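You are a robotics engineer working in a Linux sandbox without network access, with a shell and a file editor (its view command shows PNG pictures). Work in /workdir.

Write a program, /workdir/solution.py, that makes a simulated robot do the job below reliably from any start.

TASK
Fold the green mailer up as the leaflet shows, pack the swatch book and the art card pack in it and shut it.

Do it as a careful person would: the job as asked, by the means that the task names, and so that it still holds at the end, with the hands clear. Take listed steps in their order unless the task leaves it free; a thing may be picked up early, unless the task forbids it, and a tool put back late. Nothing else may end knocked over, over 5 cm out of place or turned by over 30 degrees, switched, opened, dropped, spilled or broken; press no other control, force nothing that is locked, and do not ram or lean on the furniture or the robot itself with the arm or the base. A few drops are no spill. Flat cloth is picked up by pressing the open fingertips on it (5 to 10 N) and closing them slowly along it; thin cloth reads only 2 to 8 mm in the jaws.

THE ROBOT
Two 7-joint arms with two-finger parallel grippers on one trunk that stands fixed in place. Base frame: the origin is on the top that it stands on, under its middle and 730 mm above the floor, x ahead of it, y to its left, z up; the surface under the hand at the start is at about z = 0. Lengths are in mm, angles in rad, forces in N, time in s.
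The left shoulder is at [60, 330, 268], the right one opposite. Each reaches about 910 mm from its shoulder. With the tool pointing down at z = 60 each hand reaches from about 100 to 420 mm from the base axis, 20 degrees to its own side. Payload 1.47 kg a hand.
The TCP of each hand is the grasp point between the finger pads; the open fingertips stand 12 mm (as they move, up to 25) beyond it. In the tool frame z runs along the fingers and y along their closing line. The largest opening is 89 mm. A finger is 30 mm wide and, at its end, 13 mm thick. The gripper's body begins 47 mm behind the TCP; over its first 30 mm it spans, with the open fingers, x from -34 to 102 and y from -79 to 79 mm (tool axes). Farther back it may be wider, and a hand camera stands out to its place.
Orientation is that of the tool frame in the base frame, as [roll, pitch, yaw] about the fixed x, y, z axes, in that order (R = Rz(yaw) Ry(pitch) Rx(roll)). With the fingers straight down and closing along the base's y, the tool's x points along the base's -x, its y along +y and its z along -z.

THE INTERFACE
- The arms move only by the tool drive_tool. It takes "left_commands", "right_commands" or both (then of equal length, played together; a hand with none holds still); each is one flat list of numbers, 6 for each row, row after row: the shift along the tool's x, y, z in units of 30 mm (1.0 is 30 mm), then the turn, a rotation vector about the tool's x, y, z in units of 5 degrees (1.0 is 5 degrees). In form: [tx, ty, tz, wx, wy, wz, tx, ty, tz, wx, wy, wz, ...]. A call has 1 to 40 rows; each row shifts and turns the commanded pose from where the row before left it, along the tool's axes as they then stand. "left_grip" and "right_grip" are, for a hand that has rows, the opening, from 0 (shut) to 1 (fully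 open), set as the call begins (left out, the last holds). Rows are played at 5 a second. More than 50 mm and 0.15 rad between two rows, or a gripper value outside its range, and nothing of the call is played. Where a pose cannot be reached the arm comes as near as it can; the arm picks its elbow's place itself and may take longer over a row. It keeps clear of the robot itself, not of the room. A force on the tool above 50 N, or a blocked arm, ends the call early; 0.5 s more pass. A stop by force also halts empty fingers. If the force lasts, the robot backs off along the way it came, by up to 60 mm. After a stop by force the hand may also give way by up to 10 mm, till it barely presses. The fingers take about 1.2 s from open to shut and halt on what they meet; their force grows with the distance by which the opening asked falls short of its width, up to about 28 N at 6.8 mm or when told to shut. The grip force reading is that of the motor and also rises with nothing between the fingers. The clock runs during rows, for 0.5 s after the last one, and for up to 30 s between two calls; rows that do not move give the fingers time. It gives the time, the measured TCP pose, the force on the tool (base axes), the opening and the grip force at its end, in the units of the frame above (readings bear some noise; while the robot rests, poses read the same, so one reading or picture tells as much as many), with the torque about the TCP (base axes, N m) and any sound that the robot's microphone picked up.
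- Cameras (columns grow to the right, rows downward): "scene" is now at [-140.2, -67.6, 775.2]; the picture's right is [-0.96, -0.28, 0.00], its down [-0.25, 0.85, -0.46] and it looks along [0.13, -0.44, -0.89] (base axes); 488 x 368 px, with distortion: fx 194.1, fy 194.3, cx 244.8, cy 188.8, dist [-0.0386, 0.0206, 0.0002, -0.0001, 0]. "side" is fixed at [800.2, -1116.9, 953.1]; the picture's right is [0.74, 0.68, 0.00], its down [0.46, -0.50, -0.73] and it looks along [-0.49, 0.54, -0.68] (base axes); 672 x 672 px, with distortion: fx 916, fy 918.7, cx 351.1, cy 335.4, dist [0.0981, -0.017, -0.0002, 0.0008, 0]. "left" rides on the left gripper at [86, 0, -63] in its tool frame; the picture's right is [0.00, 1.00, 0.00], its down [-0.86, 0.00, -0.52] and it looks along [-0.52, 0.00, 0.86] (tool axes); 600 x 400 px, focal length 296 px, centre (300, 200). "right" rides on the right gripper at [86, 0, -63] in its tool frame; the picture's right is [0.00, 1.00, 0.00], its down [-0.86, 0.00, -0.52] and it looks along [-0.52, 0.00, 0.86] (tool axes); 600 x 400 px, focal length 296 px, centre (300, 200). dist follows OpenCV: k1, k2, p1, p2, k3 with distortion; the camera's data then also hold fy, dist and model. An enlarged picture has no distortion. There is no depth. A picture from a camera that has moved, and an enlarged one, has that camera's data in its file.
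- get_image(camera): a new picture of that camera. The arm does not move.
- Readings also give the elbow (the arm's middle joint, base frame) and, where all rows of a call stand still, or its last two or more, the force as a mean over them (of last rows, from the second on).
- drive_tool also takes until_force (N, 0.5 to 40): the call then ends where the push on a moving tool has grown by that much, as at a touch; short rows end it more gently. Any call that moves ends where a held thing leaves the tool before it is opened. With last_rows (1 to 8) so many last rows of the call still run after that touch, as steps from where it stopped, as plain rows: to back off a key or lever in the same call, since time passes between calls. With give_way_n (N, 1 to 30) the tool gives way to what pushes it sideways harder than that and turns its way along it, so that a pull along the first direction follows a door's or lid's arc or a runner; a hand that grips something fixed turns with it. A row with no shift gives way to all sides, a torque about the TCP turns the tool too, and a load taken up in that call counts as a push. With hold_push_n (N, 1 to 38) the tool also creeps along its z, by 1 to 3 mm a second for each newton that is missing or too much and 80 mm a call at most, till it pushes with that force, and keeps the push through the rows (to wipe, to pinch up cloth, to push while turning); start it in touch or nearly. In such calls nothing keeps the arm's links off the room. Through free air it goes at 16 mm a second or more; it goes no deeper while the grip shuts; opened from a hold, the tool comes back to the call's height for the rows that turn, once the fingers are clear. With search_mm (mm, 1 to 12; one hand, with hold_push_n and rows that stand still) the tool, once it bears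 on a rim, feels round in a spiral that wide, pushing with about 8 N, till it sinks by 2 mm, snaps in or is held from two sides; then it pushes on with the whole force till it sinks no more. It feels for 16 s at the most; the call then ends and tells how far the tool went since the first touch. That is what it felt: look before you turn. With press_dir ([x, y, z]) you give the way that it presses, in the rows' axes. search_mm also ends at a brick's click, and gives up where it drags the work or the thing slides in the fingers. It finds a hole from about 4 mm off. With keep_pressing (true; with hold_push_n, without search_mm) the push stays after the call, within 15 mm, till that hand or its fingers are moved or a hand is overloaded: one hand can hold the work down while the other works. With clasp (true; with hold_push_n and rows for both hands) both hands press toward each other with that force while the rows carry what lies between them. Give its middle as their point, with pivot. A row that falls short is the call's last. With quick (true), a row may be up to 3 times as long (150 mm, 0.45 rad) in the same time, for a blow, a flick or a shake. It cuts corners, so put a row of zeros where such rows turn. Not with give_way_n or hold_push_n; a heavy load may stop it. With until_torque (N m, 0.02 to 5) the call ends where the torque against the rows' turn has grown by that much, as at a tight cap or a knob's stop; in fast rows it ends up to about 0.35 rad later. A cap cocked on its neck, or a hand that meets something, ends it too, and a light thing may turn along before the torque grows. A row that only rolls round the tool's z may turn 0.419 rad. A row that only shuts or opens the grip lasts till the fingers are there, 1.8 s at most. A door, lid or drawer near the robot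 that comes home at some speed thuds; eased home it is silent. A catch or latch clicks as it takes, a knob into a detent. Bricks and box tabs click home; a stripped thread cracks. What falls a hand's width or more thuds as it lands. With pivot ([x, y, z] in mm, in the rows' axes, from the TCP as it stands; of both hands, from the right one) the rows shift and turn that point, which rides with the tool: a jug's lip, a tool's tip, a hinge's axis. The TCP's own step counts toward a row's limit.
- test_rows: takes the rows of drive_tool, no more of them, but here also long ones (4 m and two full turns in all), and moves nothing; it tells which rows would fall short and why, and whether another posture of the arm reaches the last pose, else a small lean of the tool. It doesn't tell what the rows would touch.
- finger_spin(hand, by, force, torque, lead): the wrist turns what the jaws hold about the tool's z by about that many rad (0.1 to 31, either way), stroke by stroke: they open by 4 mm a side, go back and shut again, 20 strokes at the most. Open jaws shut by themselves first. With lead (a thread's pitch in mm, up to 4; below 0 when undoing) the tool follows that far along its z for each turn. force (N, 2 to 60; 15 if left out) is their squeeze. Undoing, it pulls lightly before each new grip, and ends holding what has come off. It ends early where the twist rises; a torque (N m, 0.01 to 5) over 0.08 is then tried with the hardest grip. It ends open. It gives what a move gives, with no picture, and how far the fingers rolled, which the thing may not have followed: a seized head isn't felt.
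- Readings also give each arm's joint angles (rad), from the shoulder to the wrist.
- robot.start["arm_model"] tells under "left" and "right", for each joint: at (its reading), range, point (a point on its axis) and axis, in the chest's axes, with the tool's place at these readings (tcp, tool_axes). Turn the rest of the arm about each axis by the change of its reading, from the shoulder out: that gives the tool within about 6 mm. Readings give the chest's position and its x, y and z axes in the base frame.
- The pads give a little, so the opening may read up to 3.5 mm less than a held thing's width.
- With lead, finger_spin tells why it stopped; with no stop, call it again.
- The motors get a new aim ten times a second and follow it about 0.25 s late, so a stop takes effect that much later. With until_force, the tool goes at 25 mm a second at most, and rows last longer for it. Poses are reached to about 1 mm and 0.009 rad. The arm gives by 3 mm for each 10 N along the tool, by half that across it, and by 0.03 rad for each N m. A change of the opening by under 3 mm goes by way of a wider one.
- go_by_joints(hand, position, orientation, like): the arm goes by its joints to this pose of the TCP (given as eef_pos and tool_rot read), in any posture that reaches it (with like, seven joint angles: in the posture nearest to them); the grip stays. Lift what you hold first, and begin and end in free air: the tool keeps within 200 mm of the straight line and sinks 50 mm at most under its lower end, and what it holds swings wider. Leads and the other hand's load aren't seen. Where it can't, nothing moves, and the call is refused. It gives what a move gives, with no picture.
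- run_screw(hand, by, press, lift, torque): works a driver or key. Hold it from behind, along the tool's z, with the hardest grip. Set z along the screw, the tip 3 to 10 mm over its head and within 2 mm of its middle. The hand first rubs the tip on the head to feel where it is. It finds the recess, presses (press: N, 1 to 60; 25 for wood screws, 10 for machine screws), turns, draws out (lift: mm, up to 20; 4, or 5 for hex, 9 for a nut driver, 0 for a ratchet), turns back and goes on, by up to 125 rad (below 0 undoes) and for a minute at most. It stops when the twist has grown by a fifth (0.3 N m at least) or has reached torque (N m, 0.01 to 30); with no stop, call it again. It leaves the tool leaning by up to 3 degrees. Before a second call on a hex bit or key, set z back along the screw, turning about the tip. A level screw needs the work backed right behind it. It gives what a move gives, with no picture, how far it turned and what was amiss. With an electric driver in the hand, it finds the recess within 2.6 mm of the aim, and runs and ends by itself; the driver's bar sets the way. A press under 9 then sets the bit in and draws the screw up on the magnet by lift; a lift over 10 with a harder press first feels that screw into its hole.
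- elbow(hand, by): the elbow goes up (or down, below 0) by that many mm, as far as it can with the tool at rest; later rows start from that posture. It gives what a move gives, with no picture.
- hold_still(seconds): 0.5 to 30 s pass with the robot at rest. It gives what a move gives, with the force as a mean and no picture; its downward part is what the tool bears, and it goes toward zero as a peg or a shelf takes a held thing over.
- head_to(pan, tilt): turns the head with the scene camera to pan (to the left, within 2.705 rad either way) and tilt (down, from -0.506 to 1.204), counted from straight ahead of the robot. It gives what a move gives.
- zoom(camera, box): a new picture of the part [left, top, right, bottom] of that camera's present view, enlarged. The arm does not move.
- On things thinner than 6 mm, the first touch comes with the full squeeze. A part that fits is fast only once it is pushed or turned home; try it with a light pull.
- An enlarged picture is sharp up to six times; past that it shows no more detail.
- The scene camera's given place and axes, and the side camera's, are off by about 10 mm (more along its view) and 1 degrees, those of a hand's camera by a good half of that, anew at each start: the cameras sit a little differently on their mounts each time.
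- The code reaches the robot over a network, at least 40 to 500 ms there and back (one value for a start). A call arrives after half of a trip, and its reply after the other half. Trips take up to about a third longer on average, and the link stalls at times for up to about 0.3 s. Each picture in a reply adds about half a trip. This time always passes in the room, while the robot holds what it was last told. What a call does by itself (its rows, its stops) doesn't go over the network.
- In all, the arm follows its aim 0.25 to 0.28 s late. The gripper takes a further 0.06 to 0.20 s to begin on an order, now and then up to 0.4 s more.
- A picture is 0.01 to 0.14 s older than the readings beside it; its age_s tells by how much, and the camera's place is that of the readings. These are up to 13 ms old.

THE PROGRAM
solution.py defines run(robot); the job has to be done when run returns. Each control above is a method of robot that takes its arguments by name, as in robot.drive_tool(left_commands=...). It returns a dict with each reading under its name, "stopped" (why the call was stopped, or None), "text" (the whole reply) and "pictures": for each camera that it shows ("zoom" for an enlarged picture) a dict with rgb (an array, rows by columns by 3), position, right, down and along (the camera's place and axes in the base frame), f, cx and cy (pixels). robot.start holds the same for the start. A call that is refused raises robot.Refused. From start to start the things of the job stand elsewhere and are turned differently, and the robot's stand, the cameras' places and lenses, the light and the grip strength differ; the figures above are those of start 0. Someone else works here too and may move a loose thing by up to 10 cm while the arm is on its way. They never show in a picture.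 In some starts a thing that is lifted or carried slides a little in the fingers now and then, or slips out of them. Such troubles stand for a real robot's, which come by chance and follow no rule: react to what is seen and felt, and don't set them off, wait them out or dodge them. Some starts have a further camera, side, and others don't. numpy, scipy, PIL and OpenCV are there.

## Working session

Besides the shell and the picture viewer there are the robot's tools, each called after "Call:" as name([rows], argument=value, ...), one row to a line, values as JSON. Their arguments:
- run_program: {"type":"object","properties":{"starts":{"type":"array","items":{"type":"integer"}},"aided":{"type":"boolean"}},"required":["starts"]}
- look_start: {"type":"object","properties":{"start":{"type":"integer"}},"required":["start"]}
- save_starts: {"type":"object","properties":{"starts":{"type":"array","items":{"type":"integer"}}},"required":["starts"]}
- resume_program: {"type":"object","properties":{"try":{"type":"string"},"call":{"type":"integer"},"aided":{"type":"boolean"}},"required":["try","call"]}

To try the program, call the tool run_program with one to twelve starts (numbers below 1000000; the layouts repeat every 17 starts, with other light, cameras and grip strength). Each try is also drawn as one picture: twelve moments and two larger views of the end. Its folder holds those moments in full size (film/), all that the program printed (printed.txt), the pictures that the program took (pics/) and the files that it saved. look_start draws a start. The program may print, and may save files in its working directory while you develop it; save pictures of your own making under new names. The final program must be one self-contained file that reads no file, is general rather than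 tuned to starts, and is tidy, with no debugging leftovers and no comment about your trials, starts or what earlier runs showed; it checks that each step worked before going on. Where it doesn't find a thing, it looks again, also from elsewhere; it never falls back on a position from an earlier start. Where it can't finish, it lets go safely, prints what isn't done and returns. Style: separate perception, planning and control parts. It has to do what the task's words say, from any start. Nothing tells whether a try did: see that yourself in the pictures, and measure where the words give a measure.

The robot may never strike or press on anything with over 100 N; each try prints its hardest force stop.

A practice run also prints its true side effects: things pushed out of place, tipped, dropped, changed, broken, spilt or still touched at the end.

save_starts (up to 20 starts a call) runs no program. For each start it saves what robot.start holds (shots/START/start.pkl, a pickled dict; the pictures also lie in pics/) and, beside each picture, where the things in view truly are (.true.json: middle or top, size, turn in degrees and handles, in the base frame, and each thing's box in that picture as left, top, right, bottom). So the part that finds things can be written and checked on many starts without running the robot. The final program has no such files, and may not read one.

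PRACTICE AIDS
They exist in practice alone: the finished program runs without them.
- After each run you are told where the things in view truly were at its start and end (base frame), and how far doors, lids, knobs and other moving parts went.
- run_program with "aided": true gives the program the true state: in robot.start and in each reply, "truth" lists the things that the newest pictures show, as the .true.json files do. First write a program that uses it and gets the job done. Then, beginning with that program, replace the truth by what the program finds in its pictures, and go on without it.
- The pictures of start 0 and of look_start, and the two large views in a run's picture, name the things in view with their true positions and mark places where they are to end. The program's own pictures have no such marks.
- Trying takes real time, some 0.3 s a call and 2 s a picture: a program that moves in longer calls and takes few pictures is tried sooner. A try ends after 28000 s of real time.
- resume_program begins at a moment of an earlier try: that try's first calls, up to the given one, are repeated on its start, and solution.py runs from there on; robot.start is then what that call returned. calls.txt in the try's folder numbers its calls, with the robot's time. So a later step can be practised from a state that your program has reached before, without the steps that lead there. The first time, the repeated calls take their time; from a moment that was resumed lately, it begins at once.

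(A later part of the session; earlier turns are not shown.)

```bash
cd /workdir && ls && cat mk
```

```text
L.py
dev.py
ev.py
exp.py
lib0.py
lib1.py
lib2.py
lib3.py
mk
model.py
mont.py
pics
runs
s1.py
shots
solution.py
start0
t1.py
t2.py
t3.py
t4.py
tab.py
v
cat lib0.py lib1.py model.py lib2.py lib3.py > L.py; cat L.py exp.py > solution.py
```

```bash
cd /workdir && cat lib0.py lib1.py
```

```text
import numpy as np
from scipy.spatial.transform import Rotation as Rot
np.set_printoptions(precision=1,suppress=True,linewidth=200)
def unit(v):
    v=np.asarray(v,float); return v/np.linalg.norm(v)
def T(R,p):
    M=np.eye(4); M[:3,:3]=R; M[:3,3]=p; return M
def rotv(v): return Rot.from_rotvec(v).as_matrix()
def axes(z,y):
    z=unit(z); y=unit(np.asarray(y,float)-z*np.dot(y,z)); return np.column_stack([np.cross(y,z),y,z])
LOG=[]
class Bot:
    def __init__(s,robot):
        s.r=robot; s.ey={}; s.last=robot.start; s.cmd={h:s.pose(h) for h in('left','right')}; s.truth={}; s.take(robot.start)
    def take(s,r):
        if 'left_eef_pos' in r:
            s.last=r
            for h in('left','right'):
                if abs(r[h+'_elbow'][1])>412 and r['time_s']>6 and s.ey.get(h,0)<abs(r[h+'_elbow'][1])-3: print('ELBOW',h,r['time_s'],r[h+'_elbow'])
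                s.ey[h]=abs(r[h+'_elbow'][1])
        if 'passed its limit' in (r.get('stopped') or '') or 'block' in (r.get('stopped') or ''): print('!!',r['time_s'],r['stopped'][:120])
        for l in r.get('text','').split('\n'):
            if 'sound' in l or 'click' in l or 'heard' in l: print('SOUND',l[:150])
        for t in r.get('truth',[]) or []: s.truth[t['name'].replace('green mailer ','')]=t
        return r
    def pose(s,h): return T(Rot.from_euler('xyz',s.last[h+'_tool_rot']).as_matrix(),s.last[h+'_eef_pos'])
    def F(s,h): return np.array(s.last[h+'_ft_force'])
    def rows(s,A,way,step,ang):
        out=[]
        for B in way:
            w=Rot.from_matrix(A[:3,:3].T@B[:3,:3]).as_rotvec(); d=B[:3,3]-A[:3,3]
            n=max(1,int(np.ceil(max(np.linalg.norm(d)/step,np.linalg.norm(w)/ang)-1e-6)))
            R=A[:3,:3]
            for i in range(n):
                out.append(np.r_[R.T@d/n/30,np.degrees(w)/n/5]); R=R@rotv(w/n)
            A=B
        return out
    def move(s,h,way,step=30,ang=0.12,grip=None,still=0,meas=False,**kw):
        if isinstance(way,np.ndarray): way=[way]
        rows=s.rows(s.pose(h) if meas else s.cmd[h],way,step,ang)+[np.zeros(6)]*still
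        for i in range(0,len(rows),40):
            a={h+'_commands':[float(x) for x in np.concatenate(rows[i:i+40])]}
            if grip is not None: a[h+'_grip']=grip
            q0=s.last[h+'_joint angles']; P0=s.pose(h); r=s.take(s.r.drive_tool(**a,**kw)); LOG.append((h,q0,P0,rows[i:i+40],r[h+'_joint angles'],r['stopped']))
            if r['stopped']: break
        if 'short' in r['text']: print('SHORT',[l for l in r['text'].split('\n') if 'short' in l][0][:200])
        s.cmd[h]=way[-1].copy() if not r['stopped'] and 'hold_push_n' not in kw else s.pose(h)
        return r
    def jump(s,h,P,like=None):
        kw={} if like is None else {'like':like}
        r=s.take(s.r.go_by_joints(hand=h,position=P[:3,3].tolist(),orientation=Rot.from_matrix(P[:3,:3]).as_euler('xyz').tolist(),**kw)); s.cmd[h]=P.copy(); return r
    def look(s,c='side'):
        s.truth={}; r=s.take(s.r.get_image(camera=c)); return r
    def angles(s):
        return ' '.join(f"{''.join(w[0] for w in n.split())}={t['now']:.0f}" for n,t in sorted(s.truth.items()) if 'now' in t)+(' M=%s %s tilt %s'%(s.truth['green mailer']['centre'],s.truth['green mailer']['yaw'],s.truth['green mailer']['tilt']) if 'green mailer' in s.truth else '')
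    def say(s,h,tag=''):
        print(tag,h[0],s.pose(h)[:3,3],'F',s.F(h),'w',s.last[h+'_width'],'ey %.0f'%s.last[h+'_elbow'][1],(s.last['stopped'] or '').replace('the force on the tool changed by as much as was asked','touch').split(';')[0][:150])
def frame(t):
    return T(rotv([0,0,np.radians(t['yaw'])]),[t['centre'][0],t['centre'][1],0])
Z=np.array([0,0,1.])
def tip(w): return 12.2+np.sqrt(55**2-(w/2-8.985)**2)-42.04
PTS=np.array([[0,0,0],[0,0,0],[0,0,293],[52.5,0,293],[-25,0,635.5],[-25,0,635.5],[-101,0,732.5]])
LO=np.array([-3.054,-2.024,-3.054,-0.052,-3.054,-1.658,-3.054]);HI=np.array([3.054,2.059,3.054,3.159,3.054,3.106,3.054])
def fk(h,q):
    sg=1 if h=='right' else -1
    R=np.eye(3); p=np.array([60,-330.*sg,268]); prev=np.zeros(3); ax=[];pt=[]
    for i in range(7):
        p=p+R@(PTS[i]-prev); prev=PTS[i]; c,s=np.cos(q[i]),np.sin(q[i])
        if i%2: a=R[:,1]; R=R@np.array([[c,0,s],[0,1,0],[-s,0,c]])
        else: a=R[:,2]*sg; s*=sg; R=R@np.array([[c,-s,0],[s,c,0],[0,0,1]])
        ax.append(a);pt.append(p)
    return T(R@np.diag([-1,-1,1]),p+R@[0,0,149.8]),np.array(ax),np.array(pt)
def pcost(q,ax,pt):
    ey=abs(pt[3,1])-390; g=np.zeros(7)
    c=0.5*q[2]**2+0.6*q[4]**2+12*max(q[3]-2.6,0)**2+4*max(abs(q[6])-2.6,0)**2+(max(ey,0)/40)**2
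    g[2]=q[2]; g[4]=1.2*q[4]; g[3]=24*max(q[3]-2.6,0); g[6]=8*max(abs(q[6])-2.6,0)*np.sign(q[6])
    if ey>0: g[:3]+=2*ey/1600*np.sign(pt[3,1])*np.cross(ax[:3],pt[3]-pt[:3])[:,1]
    return c,g
def ik(h,P,q,it=60):
    q=np.array(q,float)
    for k in range(it):
        X,ax,pt=fk(h,q)
        e=np.r_[(P[:3,3]-X[:3,3])/300,Rot.from_matrix(P[:3,:3]@X[:3,:3].T).as_rotvec()]
        J=np.vstack([np.cross(ax,X[:3,3]-pt).T/300,ax.T])
        Ji=J.T@np.linalg.inv(J@J.T+1e-4*np.eye(6))
        c,g=pcost(q,ax,pt)
        n=(np.eye(7)-Ji@J)@g*0.1*(k<it-6); n*=min(1,0.08/(np.abs(n).max()+1e-9))
        d=Ji@e-n
        q=np.clip(q+d*min(1,0.4/(np.abs(d).max()+1e-9)),LO+0.03,HI-0.03)
    return q,np.linalg.norm(e),c
def seed(h,P):
    sg=1 if h=='right' else -1
    a=np.arctan2(P[1,3]+330*sg,P[0,3]-60); best=None
    for q7 in(-2.5,-1,1,2.5):
        q,e,c=ik(h,P,[a*sg,0,0,2,0,1.1,q7])
        c+=e*300
        if best is None or c<best[0]: best=(c,q,e)
    return best[1],best[2]
def goto(b,h,P):
    q,e=seed(h,P); r=b.jump(h,P,like=q.tolist()); 
    if r['stopped'] or e>0.01: print('goto',h,e,r['stopped'])
    return r
def hinge_pose(H,u,beta,w,feat,uz,flip=1):
    """hand leaning outward by beta; feat = offset along outer dir of the reference tip point"""
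    b=np.radians(beta); zt=-Z*np.cos(b)-u*np.sin(b); n=u*np.cos(b)-Z*np.sin(b)
    p=H+u*uz[0]+Z*uz[1]
    return T(axes(zt,n*flip),p-tip(w)*zt-feat*n)
LOCAL={'front wall':(0,-54),'back wall':(0,54),'left outer wall':(-88.3,0),'right outer wall':(88.3,0)}
def mframe(tr):
    m=tr['green mailer']; c=np.array(m['centre'][:2]); a0=np.radians(m['yaw'])
    A=[(0,0)];B=[c]
    for n,l in LOCAL.items():
        if n in tr: A.append(l);B.append(tr[n]['pivot'][:2])
    for s,n in((-1,'left'),(1,'right')):
        if all(abs(tr.get(n+k,{'now':9})['now'])<3 for k in(' outer wall',' wall top',' inner wall')):
            A+=[(s*186.05,0),(s*156.1,0),(s*149.3,0)];B+=[tr[n+' inner wall']['centre'][:2],tr[n+' inner wall']['pivot'][:2],tr[n+' wall top']['pivot'][:2]]
    A=np.array(A,float);B=np.array(B,float); a,bb=A-A.mean(0),B-B.mean(0)
    k=2500
    th=np.arctan2((a[:,0]*bb[:,1]-a[:,1]*bb[:,0]).sum()+k*np.sin(a0),(a*bb).sum()+k*np.cos(a0)); R=rotv([0,0,th])
    return T(R,np.r_[B.mean(0)-R[:2,:2]@A.mean(0),0])
def on_panel(H,u,alpha,r,w,flip=1,lean=0):
    """hand in the panel's plane at fold angle alpha, fingertips at radius r"""
    a=np.radians(alpha); d=u*np.cos(a)+Z*np.sin(a); n=u*np.sin(a)-Z*np.cos(a)
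    zt=rotv(n*np.radians(lean))@-d
    return T(axes(zt,n*flip),H+1.5*Z+d*r-tip(w)*zt)
X=np.array([1.,0,0]);Y=np.array([0,1.,0])
def sh(P,d):
    Q=P.copy(); Q[:3,3]+=d; return Q
def place(R,p,feat): return T(R,np.asarray(p,float)-R@np.asarray(feat,float))
def lean(u,beta,cam=1,side=0):
    """tool x = cam*u, top leaning toward u by beta, and toward cross(Z,u) by side"""
    b=np.radians(beta); z=-Z*np.cos(b)-u*np.sin(b); x=cam*(u*np.cos(b)-Z*np.sin(b))
    return rotv(-u*np.radians(side))@np.column_stack([x,np.cross(z,x),z])
def touch(b,h,d,f=3,step=3):
    r=b.move(h,sh(b.cmd[h],d),step=step,until_force=f); b.cmd[h]=b.pose(h); return r
def hold(b,h,p,R,N=28,jump=True,high=60,keep=True):
    P=place(R,p,[0,0,24.4])
    if jump: ready(b,h,sh(P,Z*high))
    b.move(h,sh(P,Z*14),grip=0,still=2); touch(b,h,-Z*25,5)
    o=unit(np.r_[(np.array([60,330. if h=='left' else -330])-p[:2]),0])
    b.move(h,sh(b.cmd[h],-Z*N*0.24+o*N*0.15),step=4)
    for i in range(4):
        F=b.F(h); b.move(h,sh(b.cmd[h],np.r_[F[:2]*0.4,(F[2]-N)*0.22]),step=4)
        if b.F(h)[2]>0.85*N: break
    if keep: b.move(h,[b.cmd[h]],still=3,hold_push_n=N,keep_pressing=True,press_dir=(R.T@-Z).tolist())
    b.say(h,'hold')
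def unhold(b,h,up=60):
    b.move(h,sh(b.pose(h),Z*up),meas=True)
def drag(b,h,goal,R):
    for i in range(6):
        b.look(h); M=mframe(b.truth); d=np.r_[goal,0]-M[:3,3]
        if np.linalg.norm(d)<4: break
        s=d/0.42; s*=min(1,150/np.linalg.norm(s))
        P=place(R,M[:3,3]+3*Z-(s-d)/2,[0,0,24.4])
        b.move(h,sh(P,Z*12),grip=0); touch(b,h,-Z*25); b.move(h,sh(b.cmd[h],-Z*2)); b.move(h,sh(b.cmd[h],s),step=12); b.move(h,sh(b.cmd[h],Z*70))
    print('dragged',i,M[:3,3])
def ang(b,cam='side'):
    b.look(cam); print('   ',b.angles())
def ang2(b):
    t={}
    for c in('side','scene','left','right'):
        b.look(c); t.update(b.truth)
    b.truth=t; print('   ',b.angles())
def boxes(w):
    return np.array([[-16,16,-w/2-13,w/2+13,-25,tip(w)],[-20,20,-min(79,w/2+34),min(79,w/2+34),-60,-25],[-15,15,-90,90,-95,-50],[-34,31,-58,58,-165,-47],[-60,-30,-18,18,-135,-80],[70,112,-22,22,-110,-55],[31,70,-10,10,-130,-100],[-45,45,-45,45,-260,-160]],float)
def cloud(w):
    out=[]
    for B in boxes(w):
        g=np.stack(np.meshgrid(*[np.linspace(B[2*i],B[2*i+1],int((B[2*i+1]-B[2*i])/14)+2) for i in range(3)]),-1).reshape(-1,3); out.append(g)
    return np.vstack(out)
def sdf(P,w,pts):
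    q=(pts-P[:3,3])@P[:3,:3]; B=boxes(w); d=np.maximum(B[:,0::2]-q[:,None],q[:,None]-B[:,1::2])
    return (np.linalg.norm(np.maximum(d,0),axis=2)+np.minimum(d.max(2),0)).min(1)
def gap(way,w,Q,wq):
    c=cloud(wq)@Q[:3,:3].T+Q[:3,3]
    return round(min(sdf(P,w,c).min() for P in way),1)
def D(u,a): return u*np.cos(np.radians(a))+Z*np.sin(np.radians(a))
def lift_edge(b,h,E,u,R,ft,pre=6):
    P=place(R,E+u*7,ft)
    b.move(h,sh(P,Z*10),grip=0,still=2); touch(b,h,-Z*12,2); b.say(h,'table')
    touch(b,h,-u*20,5,step=2); b.say(h,'edge')
    P=b.cmd[h]; b.move(h,sh(P,-u*pre-Z*0.3*pre)); b.say(h,'pre')
    return P
def upright(R):
    z=R[:,2]; w=np.cross(z,-Z); n=np.linalg.norm(w)
    return R if n<1e-6 else rotv(w/n*np.arctan2(n,-z[2]))@R
def ready(b,h,P,z=130,via=None):
    """joint move to an upright pose near P, then rows"""
    s=np.array([60,330. if h=='left' else -330,0]); p=np.r_[P[:2,3] if via is None else via,0]; d=p-s; r=np.linalg.norm(d)
    p=s+d*max(1,320/r); p[2]=max(z,P[2,3])
    goto(b,h,T(upright(P[:3,:3]),p))
    return b.move(h,[T(P[:3,:3],np.r_[P[:2,3],p[2]]),P])
def reach(b,h,way):
    rows=b.rows(b.cmd[h],way,45,0.14)
    return b.r.test_rows(**{h+'_commands':[float(x) for x in np.concatenate(rows[:40])]})['text'][:260]
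def getM(b,quiet=False):
    t={}
    for c in('side','scene','left','right'):
        b.look(c); t.update(b.truth)
    b.truth=t
    if not quiet: print('   ',b.angles())
    M=mframe(t); return M,(lambda x,y,z=0:(M@[x,y,z,1])[:3])
HOME={'left':[350,260,200],'right':[350,-300,200]}
def home(b,h):
    P=b.pose(h); b.move(h,sh(P,Z*max(10,150-P[2,3])),meas=True); goto(b,h,T(lean(X,0,-1) if 0 else lean(Y,0,1 if h=='left' else -1),HOME[h]))
def carry(b,h,goal,yaw=90,xm=-40):
    M,W=getM(b,True); s=1 if h=='left' else -1
    R=lean(M[:3,0]*s,0); P=place(R,W(xm,-58,28),[0,0,24.4])
    ready(b,h,sh(P,Z*60)); b.move(h,b.cmd[h],grip=0.55,still=3); b.move(h,P); b.move(h,P,grip=0,still=5); b.say(h,'grip')
    G=T(rotv([0,0,np.radians(yaw)]),np.r_[goal,0]); Q=G@place(lean(X*s,0),[xm,-54,28],[0,0,24.4])
    b.move(h,Q,step=15); b.move(h,Q,grip=0.55,still=5); b.move(h,sh(Q,Z*70)); 
def move2(b,ways,step=30,ang=0.12,**kw):
    rows={h:b.rows(b.cmd[h],w,step,ang) for h,w in ways.items()}; n=max(len(r) for r in rows.values())
    for h,w in ways.items():
        if len(w)==1 and len(rows[h])<n:
            A=b.cmd[h]; d=np.linalg.norm(w[0][:3,3]-A[:3,3]); rows[h]=b.rows(A,w,max(d,1e-3)/n,ang)
        rows[h]+=[np.zeros(6)]*(n-len(rows[h]))
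    r=b.take(b.r.drive_tool(**{h+'_commands':[float(x) for x in np.concatenate(v)] for h,v in rows.items()},**kw))
    for h,w in ways.items(): b.cmd[h]=b.pose(h) if r['stopped'] else w[-1].copy()
    return r
def zoom(b,p,half=70,cam='side'):
    pic=b.r.get_image(camera=cam)['pictures'][cam]; d=np.asarray(p)-pic['position']; z=d@pic['along']
    u=pic['cx']+pic['f']*(d@pic['right'])/z; v=pic['cy']+pic['f']*(d@pic['down'])/z
    b.r.zoom(camera=cam,box=[int(u-half),int(v-half),int(u+half),int(v+half)])
```

```bash
cd /workdir && cat model.py lib2.py lib3.py exp.py
```

```text
# name: (parent, hinge point, hinge axis, outline) in the flat blank's frame
def _panels():
    P={'base':(None,None,None,[(-88.3,-54),(88.3,-54),(88.3,54),(-88.3,54)])}
    P['front']=('base',(0,-54),(-1,0),[(-84.8,-54),(-84.8,-114),(-10,-114),(-7,-107),(0,-104),(7,-107),(10,-114),(84.8,-114),(84.8,-54)])
    P['back']=('base',(0,54),(1,0),[(84.8,54),(84.8,115.2),(-84.8,115.2),(-84.8,54)])
    P['lid']=('back',(0,115.2),(1,0),[(77,115.2),(77,219.5),(-77,219.5),(-77,115.2)])
    P['tuck']=('lid',(0,219.5),(1,0),[(72.5,219.5),(72.5,254),(67,268),(53,274),(-53,274),(-67,268),(-72.5,254),(-72.5,219.5)])
    for s,n in((1,'+'),(-1,'-')):
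        f=lambda pts:[(s*x,y) for x,y in pts][::s]
        ear=[(84.8,56),(133.5,56),(133.5,97.5),(109.3,110.5),(84.8,113)]
        P['bear'+n]=('back',(s*84.8,0),(0,-s),f(ear))
        P['fear'+n]=('front',(s*84.8,0),(0,-s),f([(x,-y) for x,y in ear][::-1]))
        P['wing'+n]=('lid',(s*77,0),(0,-s),f([(77,117),(88,119),(100,126),(116,141),(128,161),(128,194),(77,212)]))
        P['outer'+n]=('base',(s*88.3,0),(0,-s),f([(88.3,-54),(149.3,-54),(149.3,54),(88.3,54)]))
        P['top'+n]=('outer'+n,(s*149.3,0),(0,-s),f([(149.3,-51),(156.1,-51),(156.1,51),(149.3,51)]))
        P['inner'+n]=('top'+n,(s*156.1,0),(0,-s),f([(156.1,-51),(213.5,-48),(213.5,-38),(217.4,-38),(217.4,-18),(213.5,-18),(213.5,18),(217.4,18),(217.4,38),(213.5,38),(213.5,48),(156.1,51)]))
    return P
PANELS=_panels()
def frames(fold):
    out={}
    for n,(par,pt,ax,_) in PANELS.items():
        if par is None: out[n]=np.eye(4); continue
        R=rotv(np.r_[ax,0]*np.radians(fold.get(n,0))); p=np.r_[pt,1.5]
        out[n]=out[par]@T(R,p-R@p)
    return out
def outline(fold,M=np.eye(4),z=1.5):
    F=frames(fold)
    return {n:(np.c_[np.array(v[3],float),np.full(len(v[3]),z),np.ones(len(v[3]))]@(M@F[n]).T)[:,:3] for n,v in PANELS.items()}
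def _fill(poly,step=5):
    import cv2
    poly=np.array(poly,np.float32); lo,hi=poly.min(0),poly.max(0)
    g=[(x,y) for x in np.arange(lo[0],hi[0],step) for y in np.arange(lo[1],hi[1],step) if cv2.pointPolygonTest(poly,(float(x),float(y)),False)>=0]
    for a,c in zip(poly,np.roll(poly,-1,0)): g+=list(np.linspace(a,c,int(np.linalg.norm(c-a)/step)+2))
    g=np.array(g); return np.c_[g,np.full(len(g),1.5),np.ones(len(g))]
FILL={n:_fill(v[3]) for n,v in PANELS.items()}
def clear(P,w,fold,M=np.eye(4),lim=12):
    F=frames(fold); out={}
    for n in PANELS:
        d=sdf(P,w,(FILL[n]@(M@F[n]).T)[:,:3]).min()-1.5
        if d<lim: out[n]=round(d)
    return out
TN={'front wall':'front','back wall':'back','lid':'lid','tuck flap':'tuck'}
for a,n in(('right','+'),('left','-')):
    TN.update({a+' front ear':'fear'+n,a+' back ear':'bear'+n,a+' lid wing':'wing'+n,a+' outer wall':'outer'+n,a+' wall top':'top'+n,a+' inner wall':'inner'+n})
def folds(tr): return {TN[n]:t['now'] for n,t in tr.items() if n in TN}
def _ang(s):
    f=folds(s.truth); m=s.truth.get('green mailer')
    return ' '.join(f'{n}={f[n]:.0f}' for n in PANELS if n in f and abs(f[n])>=1.5)+' ?'+','.join(n for n in list(PANELS)[1:] if n not in f)+(' M=%s %s tilt %s'%(m['centre'],m['yaw'],m['tilt']) if m else '')
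Bot.angles=_ang
def front(b,top=150):
    M,W=getM(b)
    u=-M[:3,1]; ex=M[:3,0]
    hold(b,'left',W(14,28,3),lean(rotv([0,0,-0.7])@-u,24),32)
    h='right'; R=lean(u,0,-1); ft=[16,0,24.4]
    ready(b,h,place(R,W(-22,-140,70),ft))
    P=lift_edge(b,h,W(-22,-114),u,R,ft,10)
    H0=(P@np.r_[ft,1])[:3]-60*u
    b.move(h,[place(R,H0+50*D(u,a)+Z*np.interp(a,[0,38],[-3,0]),ft) for a in (9,18,28,38)],step=12)
    H=H0-ex*22; at=lambda x,z,k=0: place(lean(u,0,-1,side=-12*k),H+u*x+Z*z-ex*18*k,ft)
    b.move(h,[sh(b.cmd[h],u*18),at(68,25),at(66,2)])
    def pt(a):
        p=38*D(X,a)+1.5*D(X,a-90)+1.5*Z; return at(p[0],p[2],1)
    way=[pt(a) for a in np.linspace(90,top,6)]
    b.move(h,[at(54,2),at(52,12),at(49,20),at(44,28),at(37,34),at(20,38,.5)]+way,step=12)
    b.move(h,way[::-1]+[sh(way[0],u*25),sh(way[0],u*25+Z*60)],step=20)
    home(b,'left')
inv=np.linalg.inv
def station(x,y,yaw=90): return T(rotv([0,0,np.radians(yaw)]),[x,y,0])
def wall_grip(xm,r,ln):
    """tool pose in the flat front wall's frame; camera and lean toward the side that xm is on"""
    s=np.sign(xm); a=np.radians(ln); z=np.array([-s*np.sin(a),np.cos(a),0]); x=np.array([s*np.cos(a),np.sin(a),0])
    return place(np.column_stack([x,np.cross(z,x),z]),[xm,-54-r,1.5],[0,0,24.4])
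def held(M,th,G): return M@frames({'front':th})['front']@G
def grip_wall(b,h,M,G,th=90):
    P=held(M,th,G); up=-P[:3,2]
    ready(b,h,sh(P,up*70)); b.move(h,b.cmd[h],grip=0.75,still=3); b.move(h,P); b.move(h,P,grip=0,still=6); b.say(h,'grip')
def let_go(b,h):
    P=b.cmd[h]; b.move(h,P,grip=0.75,still=5); b.move(h,sh(P,-P[:3,2]*75))
def swung(M,phi): return M@inv(frames({'back':phi})['back'])
def back(b):
    M,W=getM(b); G=wall_grip(-55,22,5); A,B='right','left'
    grip_wall(b,A,M,G)
    S=station(285,-120); b.move(A,held(S,90,G),step=15)
    W=lambda x,y,z=0:(S@[x,y,z,1])[:3]
    hold(b,B,W(62,96,3),lean(S[:3,1],12),20,keep=False)
    at=lambda p,psi:held(swung(S,p),psi-p,G)
    b.move(A,[at(p,90-p/8) for p in np.linspace(10,80,8)],step=15); b.say(A,'swung'); ang(b)
    b.move(A,[at(p,90-p/8) for p in np.linspace(70,42,4)],step=20)
    P=b.pose(B); b.move(B,[sh(P,Z*25),sh(P,Z*50+Y*60),sh(P,Z*150+Y*170+X*110)],meas=True)
    b.move(A,[at(p,90) for p in(30,15,0)]+[at(0,60)],step=20); let_go(b,A)
def back2(b,top=142):
    M,W=getM(b); A,B='right','left'; ex,u=M[:3,0],M[:3,1]; a0=folds(b.truth).get('back',34)-2
    hold(b,A,W(-192,-10,3),rotv(Y*0.15)@lean(-ex,0),28,keep=False)
    H=W(-10,54,1.5); ft=[-16,0,24.4]
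    def at(r,a,dz=0,ln=0,xm=0): return place(lean(u,ln),H+r*D(u,a)+2*D(u,a-90)+Z*dz+ex*xm,ft)
    P=at(222,a0,-35); ready(b,B,sh(P,u*12+Z*80),via=[220,-60]); b.move(B,sh(P,u*12),grip=0); b.say(B,'behind')
    b.move(B,[at(220,a,-35) for a in np.linspace(a0,85,6)],step=15)
    b.move(B,[at(170,100,0,10),at(120,110,0,12),at(70,112,0,12),at(45,112,0,12)],step=15)
    b.move(B,[at(45,125,0,5),at(45,135),at(45,top+8)],step=8); b.say(B,'top'); ang(b)
    b.move(B,[at(45,a,0,12) for a in(130,112)]+[at(60,100,0,20),at(100,85,0,25),at(120,66,0,30),sh(at(150,66,0,25),ex*120),sh(at(170,80,0,0),ex*250),sh(at(170,120,0,0),ex*290)],step=15); ang(b)
def front2(b,top=150):
    M,W=getM(b); B='left'; ex,u=M[:3,0],-M[:3,1]; H=W(-25,-54,1.5); ft=[16,0,24.4]
    at=lambda x,z: place(lean(u,0,-1),H+u*x+Z*z,ft)
    def pt(a):
        p=42*D(X,a)+1.5*D(X,a-90); return at(p[0],p[2])
    goto(b,B,T(lean(u,0,1),[380,-120,160]))
    at=lambda x,z: place(lean(u,0,1),H+u*x+Z*z,[-16,0,24.4])
    b.move(B,[at(55,90),at(55,20)]); b.move(B,[at(40,25),at(20,38)]+[pt(a) for a in(90,110,125,135,top)],step=10); b.say(B,'top')
    b.move(B,[pt(a) for a in(125,110,90)]+[at(30,45),at(35,110)]); home(b,'left'); unhold(b,'right',100)

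FING=np.array([(x,y*k,24.4-d) for x in(-16,16) for y in(-1,1) for k,d in((6.3,0),(13,8),(13,30))])
def tilt(yaw,toward,by):
    """hand with its camera toward yaw, its top leaning toward a heading (degrees in the box frame)"""
    d=lambda a:np.array([np.cos(np.radians(a)),np.sin(np.radians(a)),0])
    return rotv(np.cross(Z,d(toward))*np.radians(by))@lean(d(yaw),0)
def mirror(P,s):
    if s>0: return P
    return np.diag([-1,1,1,1])@P@np.diag([1,-1,1,1])
def ear_pose(end,wall,a,R,r=33,hgt=24):
    """shut fingers touching the outer face of the +x ear"""
    n,e=(('front','fear+'),('back','bear+'))[end>0]
    F=frames({n:wall,e:a})[e]; p=(F@[84.8+r,end*(54+hgt),0,1])[:3]; out=-F[:3,2]
    P=place(R,p+out*45,[0,0,24.4]); q=(FILL[e]@F.T)[:,:3]
    for i in range(6): P=sh(P,-out*(sdf(P,0,q).min()-1.5))
    return P
def ears(b,s,S,G,back=78):
    B='left' if s>0 else 'right'; w=lambda P:S@mirror(P,s)
    A='right' if s>0 else 'left'; way=fear_way(80); b.move(A,held(S,80,G))
    ready(b,B,w(sh(way[0],Z*70))); b.move(B,w(way[0]),grip=0); b.move(B,[w(P) for P in way[:-3]],step=12)
    for P in way[-3:]:
        b.move(B,w(P),step=12); b.say(B,'fear'); b.say(A); ang(b)
    b.move(B,[w(P) for P in way[::-1][:5]]+[w(sh(way[7],X*20+Z*70))],step=20); ang(b)
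    way=bear_way(back)
    b.move(B,[w(sh(way[3],X*45+Z*30)),w(sh(way[0],X*40+Z*5)),w(way[0])])
    b.move(B,[w(P) for P in way],step=12); b.say(B,'bear'); ang(b)
    b.move(B,[w(P) for P in way[::-1][:5]]+[w(sh(way[7],X*40+Z*70)),w(T(tilt(-90,0,0),[400,-130,130]))],step=20); ang(b)
def roll(b,s,S,G,top=65):
    A='right' if s>0 else 'left'; n='outer'+'-+'[s>0]
    at=lambda a:held(S@inv(frames({n:a})[n]),85,G)
    b.move(A,[at(a) for a in np.linspace(8,top,8)],step=20); b.say(A,'rolled'); ang(b)
    b.move(A,[at(a) for a in np.linspace(top,20,6)],step=20); ang(b); b.move(A,[at(10),at(0),held(S,90,G)]); b.say(A); ang(b)
def side(b,s,S,a0=32):
    B='left' if s>0 else 'right'; R=tilt(-90,-90,12)
    def at(x,z,w=60):  # inner pad's lower edge
        return S@mirror(place(R,[x+w/2,-8,z],[0,0,tip(w)]),s)
    a0=folds(b.truth)['outer'+'-+'[s>0]]; arc=[(88.3+129*np.cos(np.radians(a))+7,max(6,129*np.sin(np.radians(a))-22)) for a in np.linspace(a0,90,8)]
    b.move(B,[at(arc[0][0]+18,90),at(arc[0][0]+18,arc[0][1])],grip=60/89)
    b.move(B,[at(*p) for p in arc],step=12); b.say(B,'up'); ang(b)
    for x,z in((72,104),(53,89),(44,67)):
        b.move(B,at(x,z),step=10); b.say(B,(x,z)); ang(b)
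    for x,z,w in((46,44,56),(56,28,42),(68,20,27),(77,17,14),(80,17,0)):
        b.move(B,at(x,z,max(w,10)),grip=w/89,step=6,still=3); b.say(B,(x,z)); ang(b)
    b.move(B,at(70,17,30),grip=30/89,still=3); b.move(B,at(70,110,30)); ang2(b)
def follow(h,way):
    q,e=seed(h,way[0]); out=[]
    for P in way:
        q,e,c=ik(h,P,q,6); q,e,c=ik(h,P,q,6); _,ax,pt=fk(h,q); out.append((q[3],abs(pt[3,1]),pt[3,0],q[5],abs(q[6]),e))
    o=np.array(out); return 'q4 %.2f ey %.0f ex %.0f q6 %.1f..%.1f q7 %.1f e %.3f'%(o[:,0].max(),o[:,1].max(),o[:,2].min(),o[:,3].min(),o[:,3].max(),o[:,4].max(),o[:,5].max())
def leaf(way,w=0):
    c=cloud(w); m=1e9
    for P in way:
        q=c@P[:3,:3].T+P[:3,3]; m=min(m,((393+0.12*q[:,1]+0.73*q[:,2]-q[:,0])*0.8).min())
    return round(m)
def fear_way(wall=90): 
    R=tilt(0,-90,8); return [ear_pose(-1,wall,a,R) for a in np.linspace(-15,150,12)]
def bear_way(back=78):
    f=lambda a,v:np.interp(a,[0,90],v)
    return [ear_pose(1,back,a,tilt(0,f(a,[-8,-70]),f(a,[38,32])),f(a,[44,34]),f(a,[30,26])) for a in np.linspace(-35,145,13)]
class Stop(Exception): pass
def go(b,h,way,**kw):
    r=b.move(h,way,**kw)
    if r['stopped'] and 'left the tool' in r['stopped']: print('left tool'); return go(b,h,way if isinstance(way,np.ndarray) else way[-1],**kw)
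    if r['stopped'] or 'short' in r['text']: b.say(h,'STOP'); raise Stop
def run(robot):
    b=Bot(robot)
    try: job(b)
    except Stop: ang2(b)
    import pickle; pickle.dump(LOG,open('log.pkl','wb'))
def arms(s): return ('right','left')[::s]
def st(s,x,y,yaw): return station(x,y*s,90+(yaw-90)*s)
def wgrip(s): return wall_grip(-55*s,24,5)
def bear3(back=82,top=145):
    f=lambda a,v:np.interp(a,[0,90],v)
    return [ear_pose(1,back,a,tilt(0,f(a,[-8,-65]),f(a,[34,32])),f(a,[46,34]),f(a,[20,24])) for a in np.linspace(-42,top,13)]
def ears3(b,s,S,hb=104,hf=80,top=146):
    A,B=arms(s); G=wgrip(s); w=lambda P:S@mirror(P,s)
    go(b,A,held(S,hb,G),step=15); way=bear3(82,top); ang(b)
    ready(b,B,w(sh(way[0],X*35+Z*70))); go(b,B,[w(sh(way[0],X*20+Z*15)),w(way[0])],grip=0)
    go(b,B,[w(P) for P in way[:6]],step=12); b.say(B,'bear'); ang(b)
    go(b,B,[w(P) for P in way[6:]],step=12); b.say(B,'bear'); ang(b)
    go(b,B,[w(P) for P in way[::-1][:5]]+[w(sh(way[8],X*45+Z*50))],step=20); ang(b)
    go(b,A,held(S,hf,G),step=15); way=[ear_pose(-1,hf,a,tilt(0,-90,8)) for a in np.linspace(-15,top,12)]
    go(b,B,[w(sh(way[0],Z*70+X*10)),w(way[0])]); go(b,B,[w(P) for P in way],step=12); b.say(B,'fear'); ang(b)
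    go(b,B,[w(P) for P in way[::-1][:5]]+[w(sh(way[7],X*25+Z*70))],step=20); ang(b)
def side3(b,s,S,hw=88):
    A,B=arms(s); G=wgrip(s); w=lambda P:S@mirror(P,s)
    def ramp(a,out=0,ln=None):
        ln=np.interp(a,[15,45],[28,0]) if ln is None else ln
        R=rotv(X*np.radians(np.interp(a,[20,70],[0,12])))@tilt(-90,0,ln)
        return w(place(R,np.array([88.3+out,-4,1.5])+127*D(X,a),[0,13,24.4-26]))
    go(b,B,[sh(ramp(15,45),Z*70),ramp(15,45)])
    piv=np.array([-133.*s,0,0]); R=rotv(-Y*s*np.radians(7)); go(b,A,held(S@T(R,piv-R@piv),hw,G)); ang(b)
    go(b,B,ramp(16,0),step=12); go(b,A,held(S,hw,G)); ang(b)
    go(b,B,[ramp(a) for a in np.linspace(22,90,8)],step=12); b.say(B,'up'); ang(b)
    at=lambda x,z,o=60: w(place(tilt(-90,-90,12),[x+o/2,-4,z],[0,0,tip(o)]))
    go(b,B,[at(115,104,0)]); go(b,B,[at(104,104)],grip=60/89,still=3); ang(b)
    for x,z in((72,104),(53,89),(44,67)):
        go(b,B,at(x,z),step=10); b.say(B,(x,z)); ang(b)
    for x,z,o in((46,44,56),(56,28,42),(68,20,27),(77,17,14),(80,17,0)):
        go(b,B,at(x,z,max(o,10)),grip=o/89,step=6,still=3); b.say(B,(x,z)); ang(b)
    P=at(70,17,30); go(b,B,P,grip=30/89,still=3); go(b,B,sh(P,-P[:3,2]*90)); ang2(b)
def back3(b,a0=58,N=30):
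    M,W=getM(b); A,B='right','left'; ex,u=M[:3,0],M[:3,1]
    hold(b,A,W(-192,-10,3),rotv(Y*0.15)@lean(-ex,0),28,keep=False)
    H=W(-10,54,1.5); ft=[-16,0,24.4]
    def at(r,a,dz=0,ln=0,xm=0): return place(lean(u,ln),H+r*D(u,a)+2*D(u,a-90)+Z*dz+ex*xm,ft)
    P=at(222,a0,-35); ready(b,B,sh(P,u*12+Z*80),via=[260,-60]); go(b,B,sh(P,u*12),grip=0)
    go(b,B,[at(220,a,-35) for a in np.linspace(a0,85,4)]+[at(170,100,0,10),at(120,110,0,12),at(70,112,0,12),at(55,112,0,12)],step=15)
    go(b,B,[at(55,125,0,5),at(55,138),at(55,148,-4)],step=8)
    for a,dz in((155,-8),(158,-10),(161,-12),(163,-14)):
        go(b,B,at(55,a,dz),step=4); b.say(B,a); ang(b)
        if b.F(B)[2]>N: break
    go(b,B,[at(55,140),at(55,125,0,8),at(55,110,0,14),at(55,95,0,20),at(60,70,0,25)],step=12); ang(b)
    go(b,B,[at(120,66,0,25),at(200,70,0,15),at(260,72,0,0),sh(at(260,72,0,0),X*200)],step=20); unhold(b,A,100)
    goto(b,B,T(b.cmd[B][:3,:3],[400,150,240]))
def nudge(b,s,S):
    A,B=arms(s); w=lambda x,y,z:S@mirror(place(tilt(0,0,8),[x,y,z],[0,0,24.4]),s)
    go(b,A,held(S,75,wgrip(s)))
    go(b,B,[w(165,20,115),w(165,115,115),w(122,115,112)]); go(b,B,w(122,52,112),step=10); ang(b)
    go(b,B,[w(122,90,112),w(170,90,115)],step=8); ang(b)
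def job(b):
    S=st(1,222,-25,65); B='left'
    at=lambda x,z,o,ln=35,y=26: S@place(tilt(-90,-90,ln),[x+o/2,y,z],[0,0,tip(o)])
    go(b,B,at(66,32,30),step=6,grip=30/89)
    go(b,B,at(77,26,16),grip=16/89,step=6,still=3); b.say(B); ang(b)
    for z in(21,18,15,12,9,6):
        go(b,B,at(77,z,16),step=2); b.say(B,z); ang(b)
        if b.F(B)[2]>25: break
    P=at(79,z,12); go(b,B,P,grip=11/89,step=2,still=3); b.say(B); ang(b)
    go(b,B,P,grip=0,step=2,still=3); b.say(B); ang(b)
    P=at(70,z+3,30); go(b,B,P,grip=30/89,still=3); ang(b); go(b,B,sh(P,-P[:3,2]*90)); ang2(b)
```

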